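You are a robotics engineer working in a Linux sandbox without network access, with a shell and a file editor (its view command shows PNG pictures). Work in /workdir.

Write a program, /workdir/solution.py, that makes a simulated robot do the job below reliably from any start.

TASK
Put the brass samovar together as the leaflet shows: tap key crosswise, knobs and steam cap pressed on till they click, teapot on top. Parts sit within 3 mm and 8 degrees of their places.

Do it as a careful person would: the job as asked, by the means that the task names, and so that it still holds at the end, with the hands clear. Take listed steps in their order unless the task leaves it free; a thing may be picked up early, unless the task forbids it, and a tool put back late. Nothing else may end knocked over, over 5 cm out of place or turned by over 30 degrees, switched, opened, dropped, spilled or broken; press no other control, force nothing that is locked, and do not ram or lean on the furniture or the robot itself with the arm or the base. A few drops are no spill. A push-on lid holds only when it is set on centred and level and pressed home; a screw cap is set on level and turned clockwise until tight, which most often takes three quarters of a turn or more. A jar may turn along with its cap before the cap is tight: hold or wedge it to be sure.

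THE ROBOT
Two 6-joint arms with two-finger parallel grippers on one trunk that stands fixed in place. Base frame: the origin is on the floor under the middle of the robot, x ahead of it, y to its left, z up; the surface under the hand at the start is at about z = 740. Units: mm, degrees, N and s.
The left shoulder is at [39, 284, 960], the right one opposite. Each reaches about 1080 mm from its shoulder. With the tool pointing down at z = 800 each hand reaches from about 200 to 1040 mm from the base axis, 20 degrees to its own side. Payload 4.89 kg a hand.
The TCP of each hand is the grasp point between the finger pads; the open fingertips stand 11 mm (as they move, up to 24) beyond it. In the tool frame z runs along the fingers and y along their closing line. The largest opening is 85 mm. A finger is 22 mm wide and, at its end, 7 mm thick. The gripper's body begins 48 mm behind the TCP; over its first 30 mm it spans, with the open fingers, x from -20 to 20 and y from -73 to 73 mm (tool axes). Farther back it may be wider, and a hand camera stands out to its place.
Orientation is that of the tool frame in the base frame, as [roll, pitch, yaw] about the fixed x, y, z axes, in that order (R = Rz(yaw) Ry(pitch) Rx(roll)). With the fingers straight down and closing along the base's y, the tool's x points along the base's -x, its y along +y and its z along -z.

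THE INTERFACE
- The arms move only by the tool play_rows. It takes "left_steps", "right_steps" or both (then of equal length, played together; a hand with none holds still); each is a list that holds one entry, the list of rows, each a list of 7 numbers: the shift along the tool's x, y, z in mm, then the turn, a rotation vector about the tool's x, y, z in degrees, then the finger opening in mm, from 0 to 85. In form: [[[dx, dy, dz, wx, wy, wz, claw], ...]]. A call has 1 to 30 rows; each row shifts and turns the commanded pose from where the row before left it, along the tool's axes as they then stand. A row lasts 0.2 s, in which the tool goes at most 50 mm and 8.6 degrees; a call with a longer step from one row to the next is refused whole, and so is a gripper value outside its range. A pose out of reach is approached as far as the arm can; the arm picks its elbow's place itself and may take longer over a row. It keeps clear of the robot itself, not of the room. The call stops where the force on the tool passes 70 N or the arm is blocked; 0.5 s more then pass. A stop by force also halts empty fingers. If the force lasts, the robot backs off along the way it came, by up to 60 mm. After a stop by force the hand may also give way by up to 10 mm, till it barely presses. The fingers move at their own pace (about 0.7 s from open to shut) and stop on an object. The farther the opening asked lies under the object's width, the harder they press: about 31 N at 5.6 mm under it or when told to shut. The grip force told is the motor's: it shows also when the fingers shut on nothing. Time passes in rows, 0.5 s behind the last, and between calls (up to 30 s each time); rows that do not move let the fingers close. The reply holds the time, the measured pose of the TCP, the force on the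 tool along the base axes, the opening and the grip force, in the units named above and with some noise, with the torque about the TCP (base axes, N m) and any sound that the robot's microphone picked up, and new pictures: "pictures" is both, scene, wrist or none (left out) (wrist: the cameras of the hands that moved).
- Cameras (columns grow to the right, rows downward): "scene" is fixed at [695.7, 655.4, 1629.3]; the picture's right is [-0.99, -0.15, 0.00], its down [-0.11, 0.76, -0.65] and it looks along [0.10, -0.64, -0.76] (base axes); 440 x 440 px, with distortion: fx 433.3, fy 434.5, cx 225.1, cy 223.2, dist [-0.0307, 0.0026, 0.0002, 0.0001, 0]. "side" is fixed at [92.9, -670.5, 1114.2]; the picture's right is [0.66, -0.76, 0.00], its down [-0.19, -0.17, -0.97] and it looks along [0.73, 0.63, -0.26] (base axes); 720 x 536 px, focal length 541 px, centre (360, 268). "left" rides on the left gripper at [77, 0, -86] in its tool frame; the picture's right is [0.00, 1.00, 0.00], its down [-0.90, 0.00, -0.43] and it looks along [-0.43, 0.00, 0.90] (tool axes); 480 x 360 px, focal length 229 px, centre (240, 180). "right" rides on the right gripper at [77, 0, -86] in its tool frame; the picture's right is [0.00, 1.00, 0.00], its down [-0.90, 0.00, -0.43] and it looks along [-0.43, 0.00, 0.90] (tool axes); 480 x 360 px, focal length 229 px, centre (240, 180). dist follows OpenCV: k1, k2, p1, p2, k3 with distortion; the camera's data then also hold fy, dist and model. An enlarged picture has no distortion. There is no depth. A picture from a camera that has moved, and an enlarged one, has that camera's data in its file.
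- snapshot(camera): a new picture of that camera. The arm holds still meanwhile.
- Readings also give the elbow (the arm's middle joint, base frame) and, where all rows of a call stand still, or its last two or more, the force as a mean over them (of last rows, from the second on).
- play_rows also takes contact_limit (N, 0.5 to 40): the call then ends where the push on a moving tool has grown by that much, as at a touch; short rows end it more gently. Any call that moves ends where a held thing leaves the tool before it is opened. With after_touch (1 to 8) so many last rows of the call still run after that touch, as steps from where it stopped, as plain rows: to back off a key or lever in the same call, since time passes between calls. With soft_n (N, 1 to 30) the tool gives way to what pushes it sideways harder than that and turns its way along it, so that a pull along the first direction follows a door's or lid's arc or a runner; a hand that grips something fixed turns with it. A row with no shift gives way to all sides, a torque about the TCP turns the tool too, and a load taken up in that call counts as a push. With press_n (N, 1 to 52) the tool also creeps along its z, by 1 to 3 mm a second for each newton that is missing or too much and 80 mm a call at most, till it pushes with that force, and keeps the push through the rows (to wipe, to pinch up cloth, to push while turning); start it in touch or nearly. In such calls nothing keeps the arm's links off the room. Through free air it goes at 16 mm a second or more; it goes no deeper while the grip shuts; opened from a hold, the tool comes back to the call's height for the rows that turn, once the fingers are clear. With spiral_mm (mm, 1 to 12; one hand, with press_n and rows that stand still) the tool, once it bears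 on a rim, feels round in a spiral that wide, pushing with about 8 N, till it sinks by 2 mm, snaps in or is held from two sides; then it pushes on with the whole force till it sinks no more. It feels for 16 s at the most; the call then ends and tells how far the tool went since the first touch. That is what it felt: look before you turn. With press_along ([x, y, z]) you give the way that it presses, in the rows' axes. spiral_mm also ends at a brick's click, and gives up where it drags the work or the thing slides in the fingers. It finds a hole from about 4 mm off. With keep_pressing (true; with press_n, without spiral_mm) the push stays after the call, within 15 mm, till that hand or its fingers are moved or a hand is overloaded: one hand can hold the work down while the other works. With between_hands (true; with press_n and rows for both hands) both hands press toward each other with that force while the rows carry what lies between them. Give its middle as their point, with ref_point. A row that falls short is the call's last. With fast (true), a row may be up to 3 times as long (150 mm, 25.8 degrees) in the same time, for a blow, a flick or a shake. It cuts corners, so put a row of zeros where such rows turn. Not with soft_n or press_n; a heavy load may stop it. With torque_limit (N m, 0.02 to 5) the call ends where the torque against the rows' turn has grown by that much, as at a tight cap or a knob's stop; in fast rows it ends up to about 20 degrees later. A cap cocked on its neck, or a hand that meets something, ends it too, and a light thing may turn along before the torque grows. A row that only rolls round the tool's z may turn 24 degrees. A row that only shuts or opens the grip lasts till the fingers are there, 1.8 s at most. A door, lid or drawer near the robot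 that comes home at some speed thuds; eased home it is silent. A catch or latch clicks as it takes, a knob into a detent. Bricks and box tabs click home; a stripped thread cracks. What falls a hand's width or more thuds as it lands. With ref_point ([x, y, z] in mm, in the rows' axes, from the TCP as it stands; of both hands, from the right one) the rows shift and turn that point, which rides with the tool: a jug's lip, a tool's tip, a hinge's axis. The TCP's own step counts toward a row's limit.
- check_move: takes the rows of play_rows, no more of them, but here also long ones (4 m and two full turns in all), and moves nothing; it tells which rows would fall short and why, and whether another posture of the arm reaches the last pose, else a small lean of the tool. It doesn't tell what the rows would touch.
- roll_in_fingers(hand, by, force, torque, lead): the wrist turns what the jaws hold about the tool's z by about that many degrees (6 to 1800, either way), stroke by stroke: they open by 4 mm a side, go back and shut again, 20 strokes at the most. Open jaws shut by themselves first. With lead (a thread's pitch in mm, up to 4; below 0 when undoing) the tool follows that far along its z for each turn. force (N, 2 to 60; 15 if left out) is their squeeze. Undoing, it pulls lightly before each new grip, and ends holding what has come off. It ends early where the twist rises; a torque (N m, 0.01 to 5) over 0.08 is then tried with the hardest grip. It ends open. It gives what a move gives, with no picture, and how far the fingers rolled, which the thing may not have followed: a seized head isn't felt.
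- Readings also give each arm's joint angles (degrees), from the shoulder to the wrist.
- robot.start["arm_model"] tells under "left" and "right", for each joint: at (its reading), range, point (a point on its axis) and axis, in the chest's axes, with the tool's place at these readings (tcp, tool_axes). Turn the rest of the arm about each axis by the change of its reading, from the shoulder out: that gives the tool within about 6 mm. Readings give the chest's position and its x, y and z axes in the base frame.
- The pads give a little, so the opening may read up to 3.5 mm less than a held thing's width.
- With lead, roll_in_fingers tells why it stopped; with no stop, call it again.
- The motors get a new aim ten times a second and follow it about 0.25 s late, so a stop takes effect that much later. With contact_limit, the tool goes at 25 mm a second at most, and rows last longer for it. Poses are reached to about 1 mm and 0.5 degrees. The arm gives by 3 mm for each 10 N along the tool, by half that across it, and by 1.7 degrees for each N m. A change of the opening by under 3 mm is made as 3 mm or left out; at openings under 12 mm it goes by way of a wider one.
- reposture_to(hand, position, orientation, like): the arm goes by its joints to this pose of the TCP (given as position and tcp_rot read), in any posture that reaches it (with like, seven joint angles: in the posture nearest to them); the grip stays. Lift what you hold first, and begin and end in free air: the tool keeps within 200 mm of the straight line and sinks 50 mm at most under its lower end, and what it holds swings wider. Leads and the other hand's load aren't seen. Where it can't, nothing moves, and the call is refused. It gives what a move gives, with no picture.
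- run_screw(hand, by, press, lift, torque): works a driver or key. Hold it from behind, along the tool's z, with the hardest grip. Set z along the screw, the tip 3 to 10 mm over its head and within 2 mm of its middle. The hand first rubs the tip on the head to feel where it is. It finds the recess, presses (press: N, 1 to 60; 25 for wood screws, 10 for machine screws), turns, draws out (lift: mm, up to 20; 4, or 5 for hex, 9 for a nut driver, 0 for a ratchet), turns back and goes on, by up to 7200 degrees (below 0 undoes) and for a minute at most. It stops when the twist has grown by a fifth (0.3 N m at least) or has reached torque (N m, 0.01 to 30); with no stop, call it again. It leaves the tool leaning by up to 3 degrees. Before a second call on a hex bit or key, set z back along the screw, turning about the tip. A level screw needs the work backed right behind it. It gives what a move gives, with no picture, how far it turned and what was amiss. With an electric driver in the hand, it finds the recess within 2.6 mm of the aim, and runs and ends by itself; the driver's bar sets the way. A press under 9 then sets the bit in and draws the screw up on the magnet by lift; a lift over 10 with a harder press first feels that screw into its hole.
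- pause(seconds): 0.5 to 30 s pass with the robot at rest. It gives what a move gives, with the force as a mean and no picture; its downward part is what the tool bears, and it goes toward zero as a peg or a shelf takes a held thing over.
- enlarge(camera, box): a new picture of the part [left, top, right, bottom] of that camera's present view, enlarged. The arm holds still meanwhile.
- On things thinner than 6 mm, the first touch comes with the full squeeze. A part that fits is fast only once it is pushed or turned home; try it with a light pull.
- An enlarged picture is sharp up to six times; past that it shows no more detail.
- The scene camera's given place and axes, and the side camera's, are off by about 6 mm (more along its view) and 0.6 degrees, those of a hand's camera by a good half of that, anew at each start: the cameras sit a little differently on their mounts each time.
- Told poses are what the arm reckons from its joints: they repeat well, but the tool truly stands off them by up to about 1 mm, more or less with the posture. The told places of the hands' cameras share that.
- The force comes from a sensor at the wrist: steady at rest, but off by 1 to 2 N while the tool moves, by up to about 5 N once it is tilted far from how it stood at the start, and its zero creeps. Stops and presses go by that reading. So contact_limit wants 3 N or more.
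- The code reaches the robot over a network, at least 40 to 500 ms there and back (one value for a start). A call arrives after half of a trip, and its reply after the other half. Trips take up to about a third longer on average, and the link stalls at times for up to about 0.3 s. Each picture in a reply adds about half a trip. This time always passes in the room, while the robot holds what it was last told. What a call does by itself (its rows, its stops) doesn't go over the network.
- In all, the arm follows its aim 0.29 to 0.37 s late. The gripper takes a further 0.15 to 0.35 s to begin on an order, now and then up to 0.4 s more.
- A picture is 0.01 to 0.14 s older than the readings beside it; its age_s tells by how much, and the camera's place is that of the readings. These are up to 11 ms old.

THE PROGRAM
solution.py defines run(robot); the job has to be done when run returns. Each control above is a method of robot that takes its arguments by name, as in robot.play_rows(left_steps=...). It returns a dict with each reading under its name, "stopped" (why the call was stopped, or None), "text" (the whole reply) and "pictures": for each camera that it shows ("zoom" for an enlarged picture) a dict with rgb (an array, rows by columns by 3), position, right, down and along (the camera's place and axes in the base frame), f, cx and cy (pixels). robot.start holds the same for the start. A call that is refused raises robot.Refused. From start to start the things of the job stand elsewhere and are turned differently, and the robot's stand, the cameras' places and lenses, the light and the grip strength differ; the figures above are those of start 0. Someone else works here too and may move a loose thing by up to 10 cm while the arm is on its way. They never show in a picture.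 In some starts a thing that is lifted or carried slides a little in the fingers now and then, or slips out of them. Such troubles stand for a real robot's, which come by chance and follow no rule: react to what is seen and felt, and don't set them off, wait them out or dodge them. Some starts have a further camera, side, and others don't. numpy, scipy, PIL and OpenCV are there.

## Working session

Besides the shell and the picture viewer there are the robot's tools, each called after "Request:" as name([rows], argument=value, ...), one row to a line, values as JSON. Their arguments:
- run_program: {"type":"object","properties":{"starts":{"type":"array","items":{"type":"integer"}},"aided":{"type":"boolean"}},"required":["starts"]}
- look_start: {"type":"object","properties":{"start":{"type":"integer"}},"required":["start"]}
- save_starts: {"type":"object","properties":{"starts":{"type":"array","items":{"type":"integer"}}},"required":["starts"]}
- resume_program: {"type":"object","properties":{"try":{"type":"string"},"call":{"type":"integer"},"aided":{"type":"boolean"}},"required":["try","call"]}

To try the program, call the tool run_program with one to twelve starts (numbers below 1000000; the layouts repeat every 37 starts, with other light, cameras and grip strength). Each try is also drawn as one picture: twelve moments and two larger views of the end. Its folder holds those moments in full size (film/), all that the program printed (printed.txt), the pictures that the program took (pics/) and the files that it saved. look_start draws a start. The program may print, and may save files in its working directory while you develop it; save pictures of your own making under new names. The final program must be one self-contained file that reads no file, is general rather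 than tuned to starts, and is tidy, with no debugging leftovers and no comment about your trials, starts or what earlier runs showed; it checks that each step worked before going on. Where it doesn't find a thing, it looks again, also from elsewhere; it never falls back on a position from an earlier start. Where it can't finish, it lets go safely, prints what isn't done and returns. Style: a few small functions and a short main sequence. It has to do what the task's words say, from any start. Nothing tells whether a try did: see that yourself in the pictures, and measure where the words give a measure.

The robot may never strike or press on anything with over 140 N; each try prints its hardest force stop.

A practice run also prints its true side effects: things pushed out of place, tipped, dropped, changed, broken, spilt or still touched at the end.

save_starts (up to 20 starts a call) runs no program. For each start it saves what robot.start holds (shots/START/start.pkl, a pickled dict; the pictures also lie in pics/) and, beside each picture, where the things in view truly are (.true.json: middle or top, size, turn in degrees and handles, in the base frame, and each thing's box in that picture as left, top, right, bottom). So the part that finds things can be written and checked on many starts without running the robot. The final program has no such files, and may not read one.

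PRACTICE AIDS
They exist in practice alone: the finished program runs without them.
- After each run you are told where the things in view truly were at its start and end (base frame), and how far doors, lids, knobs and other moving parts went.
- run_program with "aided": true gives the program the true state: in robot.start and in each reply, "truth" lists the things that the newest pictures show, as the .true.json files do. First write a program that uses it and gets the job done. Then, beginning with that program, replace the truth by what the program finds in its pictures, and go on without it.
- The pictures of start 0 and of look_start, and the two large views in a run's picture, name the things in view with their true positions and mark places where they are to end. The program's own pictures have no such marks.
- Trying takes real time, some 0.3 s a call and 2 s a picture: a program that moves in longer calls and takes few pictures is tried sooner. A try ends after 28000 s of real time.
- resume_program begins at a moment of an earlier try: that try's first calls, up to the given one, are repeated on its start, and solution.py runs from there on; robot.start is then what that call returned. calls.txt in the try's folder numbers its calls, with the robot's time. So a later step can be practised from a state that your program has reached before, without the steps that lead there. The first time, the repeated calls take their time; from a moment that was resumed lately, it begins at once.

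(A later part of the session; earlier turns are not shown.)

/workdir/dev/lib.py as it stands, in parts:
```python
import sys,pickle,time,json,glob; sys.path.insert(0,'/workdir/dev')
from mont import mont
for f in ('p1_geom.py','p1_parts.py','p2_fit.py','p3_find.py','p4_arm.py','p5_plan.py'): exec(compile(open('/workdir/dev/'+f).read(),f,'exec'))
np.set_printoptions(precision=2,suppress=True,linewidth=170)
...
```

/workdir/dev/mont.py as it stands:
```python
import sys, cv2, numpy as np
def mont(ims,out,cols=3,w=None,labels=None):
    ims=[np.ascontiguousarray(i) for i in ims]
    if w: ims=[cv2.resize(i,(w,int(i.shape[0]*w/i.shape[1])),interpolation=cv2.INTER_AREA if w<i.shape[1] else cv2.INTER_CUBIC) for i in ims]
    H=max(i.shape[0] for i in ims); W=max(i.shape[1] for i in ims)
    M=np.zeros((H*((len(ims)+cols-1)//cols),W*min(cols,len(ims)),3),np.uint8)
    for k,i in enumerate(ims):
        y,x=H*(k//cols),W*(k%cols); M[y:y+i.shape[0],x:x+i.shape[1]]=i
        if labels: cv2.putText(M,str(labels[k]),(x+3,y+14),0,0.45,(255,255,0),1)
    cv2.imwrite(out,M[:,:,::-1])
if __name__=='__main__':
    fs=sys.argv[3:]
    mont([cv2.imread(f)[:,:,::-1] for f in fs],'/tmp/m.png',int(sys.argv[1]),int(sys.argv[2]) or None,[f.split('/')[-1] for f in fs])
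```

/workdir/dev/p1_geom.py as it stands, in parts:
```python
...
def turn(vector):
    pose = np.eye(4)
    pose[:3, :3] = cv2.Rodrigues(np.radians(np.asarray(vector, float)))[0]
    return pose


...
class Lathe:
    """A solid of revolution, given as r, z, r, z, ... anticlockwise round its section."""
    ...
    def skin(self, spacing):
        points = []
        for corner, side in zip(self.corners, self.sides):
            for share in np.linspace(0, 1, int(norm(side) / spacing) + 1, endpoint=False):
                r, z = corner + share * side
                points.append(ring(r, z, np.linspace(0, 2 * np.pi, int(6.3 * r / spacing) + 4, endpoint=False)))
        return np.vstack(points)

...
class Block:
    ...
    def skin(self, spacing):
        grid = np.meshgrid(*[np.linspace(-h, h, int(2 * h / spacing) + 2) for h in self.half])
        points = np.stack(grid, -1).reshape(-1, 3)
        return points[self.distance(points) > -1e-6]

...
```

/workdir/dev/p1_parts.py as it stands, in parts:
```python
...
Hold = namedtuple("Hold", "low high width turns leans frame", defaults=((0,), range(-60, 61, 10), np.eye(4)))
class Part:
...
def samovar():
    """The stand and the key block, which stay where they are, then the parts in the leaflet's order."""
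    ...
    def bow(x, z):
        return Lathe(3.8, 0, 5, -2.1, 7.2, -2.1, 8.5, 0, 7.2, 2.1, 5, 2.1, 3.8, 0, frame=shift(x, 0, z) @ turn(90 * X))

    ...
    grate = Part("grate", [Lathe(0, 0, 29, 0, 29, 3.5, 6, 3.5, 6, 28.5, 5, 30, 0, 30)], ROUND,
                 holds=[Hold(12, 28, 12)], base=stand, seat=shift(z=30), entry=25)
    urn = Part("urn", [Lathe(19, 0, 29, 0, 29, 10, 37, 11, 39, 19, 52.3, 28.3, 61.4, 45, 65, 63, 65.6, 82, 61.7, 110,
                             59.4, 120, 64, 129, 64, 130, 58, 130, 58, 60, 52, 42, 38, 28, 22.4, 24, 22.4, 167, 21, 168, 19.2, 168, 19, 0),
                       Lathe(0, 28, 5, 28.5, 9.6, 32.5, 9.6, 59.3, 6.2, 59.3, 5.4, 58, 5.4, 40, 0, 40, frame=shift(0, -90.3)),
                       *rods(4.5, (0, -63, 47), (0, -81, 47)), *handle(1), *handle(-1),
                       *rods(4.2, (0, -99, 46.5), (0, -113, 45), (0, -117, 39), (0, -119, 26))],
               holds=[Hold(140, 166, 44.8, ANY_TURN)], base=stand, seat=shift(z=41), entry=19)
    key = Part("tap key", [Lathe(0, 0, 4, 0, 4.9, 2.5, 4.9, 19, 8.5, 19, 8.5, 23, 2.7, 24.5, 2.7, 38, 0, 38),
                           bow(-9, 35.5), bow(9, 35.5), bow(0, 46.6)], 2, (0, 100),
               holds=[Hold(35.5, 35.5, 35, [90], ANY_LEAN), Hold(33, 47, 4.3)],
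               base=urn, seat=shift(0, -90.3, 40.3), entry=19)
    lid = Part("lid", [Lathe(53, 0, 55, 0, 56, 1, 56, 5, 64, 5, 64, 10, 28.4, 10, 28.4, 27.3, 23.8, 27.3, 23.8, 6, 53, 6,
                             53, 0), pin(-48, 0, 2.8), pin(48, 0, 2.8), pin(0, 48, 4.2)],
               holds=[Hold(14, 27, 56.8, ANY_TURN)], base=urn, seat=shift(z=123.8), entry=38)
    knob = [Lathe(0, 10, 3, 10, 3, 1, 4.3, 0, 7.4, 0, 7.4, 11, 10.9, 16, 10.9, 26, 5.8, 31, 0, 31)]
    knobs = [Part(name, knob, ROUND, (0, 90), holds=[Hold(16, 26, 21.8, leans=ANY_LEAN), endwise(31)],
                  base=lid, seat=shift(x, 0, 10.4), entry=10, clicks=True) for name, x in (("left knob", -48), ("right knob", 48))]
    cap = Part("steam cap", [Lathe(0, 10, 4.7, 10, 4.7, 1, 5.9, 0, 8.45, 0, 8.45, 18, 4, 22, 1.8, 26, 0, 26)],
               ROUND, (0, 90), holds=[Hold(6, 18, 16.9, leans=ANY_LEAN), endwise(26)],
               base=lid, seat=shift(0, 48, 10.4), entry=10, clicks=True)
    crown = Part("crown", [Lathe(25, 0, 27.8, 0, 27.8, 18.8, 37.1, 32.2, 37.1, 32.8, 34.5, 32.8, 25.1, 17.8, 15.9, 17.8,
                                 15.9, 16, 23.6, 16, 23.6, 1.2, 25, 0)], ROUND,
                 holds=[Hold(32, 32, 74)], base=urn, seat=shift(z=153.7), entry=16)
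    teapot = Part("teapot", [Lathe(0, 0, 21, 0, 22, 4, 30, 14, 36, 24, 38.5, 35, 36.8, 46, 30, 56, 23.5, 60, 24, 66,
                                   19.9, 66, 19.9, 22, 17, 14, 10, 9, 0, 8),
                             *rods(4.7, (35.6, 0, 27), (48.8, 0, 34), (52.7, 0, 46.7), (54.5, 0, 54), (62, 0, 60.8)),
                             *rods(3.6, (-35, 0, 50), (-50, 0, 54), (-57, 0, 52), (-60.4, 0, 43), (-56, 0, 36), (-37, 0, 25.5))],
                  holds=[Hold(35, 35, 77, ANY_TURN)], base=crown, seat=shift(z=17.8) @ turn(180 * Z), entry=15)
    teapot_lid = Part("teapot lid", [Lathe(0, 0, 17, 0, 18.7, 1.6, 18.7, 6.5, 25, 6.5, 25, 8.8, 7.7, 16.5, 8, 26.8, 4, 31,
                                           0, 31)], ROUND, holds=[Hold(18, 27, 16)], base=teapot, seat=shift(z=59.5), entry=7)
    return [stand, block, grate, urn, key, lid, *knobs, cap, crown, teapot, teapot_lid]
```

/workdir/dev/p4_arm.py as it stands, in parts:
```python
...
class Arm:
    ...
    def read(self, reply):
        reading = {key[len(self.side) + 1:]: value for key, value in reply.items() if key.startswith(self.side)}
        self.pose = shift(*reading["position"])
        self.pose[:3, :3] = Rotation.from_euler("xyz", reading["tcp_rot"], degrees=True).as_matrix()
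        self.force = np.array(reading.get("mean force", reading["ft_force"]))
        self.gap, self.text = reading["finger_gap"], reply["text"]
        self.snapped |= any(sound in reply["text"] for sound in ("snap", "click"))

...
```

View /tmp/m.png

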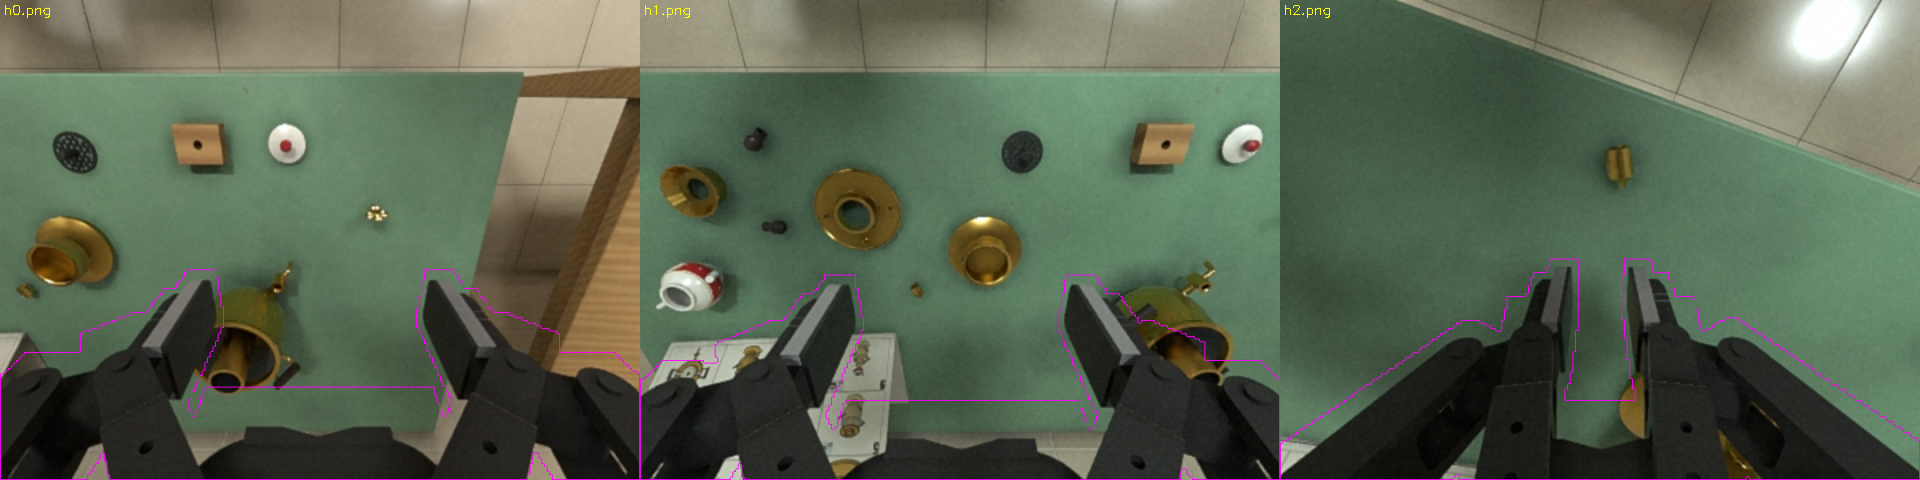

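```bash
cd /workdir/dev && cp -r /workdir/dev /workdir/dev_v1 && python - <<'E'
import re
s=open('p1_parts.py').read()
s=s.replace('''Lathe(0, 0, 4, 0, 4.9, 2.5, 4.9, 19, 8.5, 19, 8.5, 23, 2.7, 24.5, 2.7, 38, 0, 38),
                           bow(-9, 35.5), bow(9, 35.5), bow(0, 46.6)]''','''Lathe(0, 0, 3.6, 0, 4.9, 2.5, 4.9, 20.8, 8.5, 20.8, 8.5, 23.8, 2.4, 25.5, 2.2, 38, 0, 38),
                           bow(-9, 35.8), bow(9, 35.8), bow(0, 46.9)]''')
s=s.replace('Hold(35.5, 35.5, 35,','Hold(35.8, 35.8, 35,')
s=s.replace('''Lathe(0, 0, 21, 0, 22, 4, 30, 14, 36, 24, 38.5, 35, 36.8, 46, 30, 56, 23.5, 60, 24, 66,
                                   19.9, 66,''','''Lathe(0, 0, 21, 0, 22, 4, 29.2, 13.8, 36.9, 24, 39.3, 32, 37.1, 47.2, 30, 55.7, 23.1, 59.8, 24, 66,
                                   19.9, 66,''')
open('p1_parts.py','w').write(s)
E
cat > /tmp/att.py <<'E'
import sys; sys.path.insert(0,'/workdir/dev')
from lib import *
from scipy.optimize import minimize
for p in samovar()[2:]:
    pts=skin(p.solids,1.0 if p.name!='urn' else 1.5); com=pts.mean(0); H=pts[ConvexHull(pts).vertices]-com
    if p.mates==36: com[:2]=0
    def up(t,r): return (turn(t*X)@turn(r*Z))[2,:3]
    ts=np.arange(0,181,1.5); rs=np.arange(-180,180,3.) if p.mates<36 else np.array([0.])
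    D=np.array([[up(t,r) for r in rs] for t in ts]); h=np.array([(-d@H.T).max(-1) for d in D])
    from collections import Counter
    cnt=Counter()
    flat=D.reshape(-1,3); hf=h.ravel(); T=cKDTree(flat); nb=T.query_ball_point(flat,np.radians(5))
    nxt=np.array([n[np.argmin(hf[n])] for n in nb]); 
    for _ in range(9): nxt=nxt[nxt]
    w=np.repeat(np.sin(np.radians(ts))+1e-3,len(rs)); w/=w.sum()
    for k,x in zip(nxt,w): cnt[(ts[k//len(rs)],rs[k%len(rs)] if 0<ts[k//len(rs)]<180 else 0,round(hf[k],1))]+=x
    print(p.name,com.round(1),' '.join('(%.0f,%.0f h%.0f %.0f%%)'%(*k,100*v) for k,v in cnt.most_common(12) if v>.005))
E
OMP_NUM_THREADS=1 python /tmp/att.py; grep -i urn /workdir/runs/013_start4/printed.txt | head; ls /workdir/runs/013_start4
```

```text
grate [0.  0.  4.4] (132,0 h21 56%) (0,0 h4 43%) (180,0 h26 1%)
urn [ 0.  -3.6 77.3] (88,-153 h69 9%) (60,-69 h69 9%) (60,69 h69 9%) (88,153 h69 9%) (138,0 h80 9%) (62,-87 h69 5%) (62,87 h69 5%) (0,0 h77 5%) (62,120 h71 4%) (62,-120 h71 4%) (116,-30 h78 4%) (116,30 h78 4%)
tap key [ 0.   0.  30.2] (102,0 h7 28%) (102,-180 h7 28%) (100,-168 h7 22%) (100,-12 h7 21%)
lid [-0.   0.6  9.3] (180,0 h18 53%) (0,0 h9 47%)
left knob [ 0.   0.  15.3] (78,0 h10 92%) (0,0 h15 5%) (180,0 h16 3%)
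right knob [ 0.   0.  15.3] (78,0 h10 92%) (0,0 h15 5%) (180,0 h16 3%)
steam cap [0.  0.  9.8] (90,0 h8 87%) (0,0 h10 12%)
crown [ 0.  0. 18.] (74,0 h32 45%) (180,0 h15 31%) (0,0 h18 23%)
teapot [ 0.  -0.  34.9] (57,-129 h37 24%) (57,-51 h37 23%) (180,0 h31 16%) (124,-21 h38 9%) (124,-159 h38 9%) (0,0 h35 7%) (99,-153 h38 6%) (99,-27 h38 6%)
teapot lid [0.  0.  9.3] (134,0 h18 55%) (0,0 h9 44%) (180,0 h22 1%)
Stopped, because the urn is nowhere to be seen. Not in place: urn, tap key, lid, left knob, right knob, steam cap, crown, teapot, teapot lid.
calls.txt
dbg.txt
f009.jpg
f010.jpg
f011.jpg
f012.jpg
f013.jpg
f014.jpg
f015.jpg
f016.jpg
f017.jpg
f018.jpg
f019.jpg
f020.jpg
f021.jpg
f022.jpg
f025.jpg
f026.jpg
f027.jpg
f028.jpg
f029.jpg
f030.jpg
f031.jpg
f032.jpg
f033.jpg
f034.jpg
f035.jpg
f036.jpg
f037.jpg
f038.jpg
f042.jpg
f043.jpg
f048.jpg
f054.jpg
f055.jpg
f060.jpg
f062.jpg
f072.jpg
f073.jpg
f074.jpg
f075.jpg
f076.jpg
f077.jpg
f078.jpg
f079.jpg
f080.jpg
f081.jpg
f082.jpg
f083.jpg
f084.jpg
f085.jpg
f088.jpg
f089.jpg
f090.jpg
f091.jpg
f092.jpg
f093.jpg
f094.jpg
f095.jpg
f096.jpg
f097.jpg
f098.jpg
f099.jpg
f100.jpg
f101.jpg
f104.jpg
f105.jpg
f106.jpg
f107.jpg
f108.jpg
f109.jpg
f110.jpg
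f111.jpg
f112.jpg
f113.jpg
f114.jpg
f115.jpg
f116.jpg
f117.jpg
f121.jpg
f122.jpg
f123.jpg
f124.jpg
f125.jpg
f126.jpg
f127.jpg
f128.jpg
f129.jpg
f130.jpg
f131.jpg
f132.jpg
f133.jpg
f134.jpg
f137.jpg
f138.jpg
f139.jpg
f140.jpg
f141.jpg
f142.jpg
f143.jpg
f144.jpg
f145.jpg
f146.jpg
f147.jpg
f148.jpg
f149.jpg
f150.jpg
f154.jpg
f155.jpg
f156.jpg
f157.jpg
f158.jpg
f159.jpg
f160.jpg
f161.jpg
f162.jpg
f163.jpg
f164.jpg
f165.jpg
f166.jpg
f167.jpg
f170.jpg
f171.jpg
f172.jpg
f173.jpg
f174.jpg
f175.jpg
f176.jpg
f177.jpg
f178.jpg
f179.jpg
f180.jpg
f181.jpg
f182.jpg
f183.jpg
f186.jpg
f187.jpg
f188.jpg
f189.jpg
f190.jpg
f191.jpg
f192.jpg
f193.jpg
f194.jpg
f195.jpg
f196.jpg
f197.jpg
f198.jpg
f199.jpg
f203.jpg
f204.jpg
f205.jpg
f206.jpg
f207.jpg
f208.jpg
f209.jpg
f210.jpg
f211.jpg
f212.jpg
f213.jpg
f214.jpg
f215.jpg
f216.jpg
f219.jpg
f220.jpg
f221.jpg
f222.jpg
f223.jpg
f224.jpg
f225.jpg
f226.jpg
f227.jpg
f228.jpg
f229.jpg
f230.jpg
f231.jpg
f232.jpg
f235.jpg
f236.jpg
f237.jpg
f238.jpg
f239.jpg
f240.jpg
f241.jpg
f242.jpg
f243.jpg
f244.jpg
f245.jpg
f246.jpg
f247.jpg
f248.jpg
film
film.png
log.pkl
pics
printed.txt
solution.py
```

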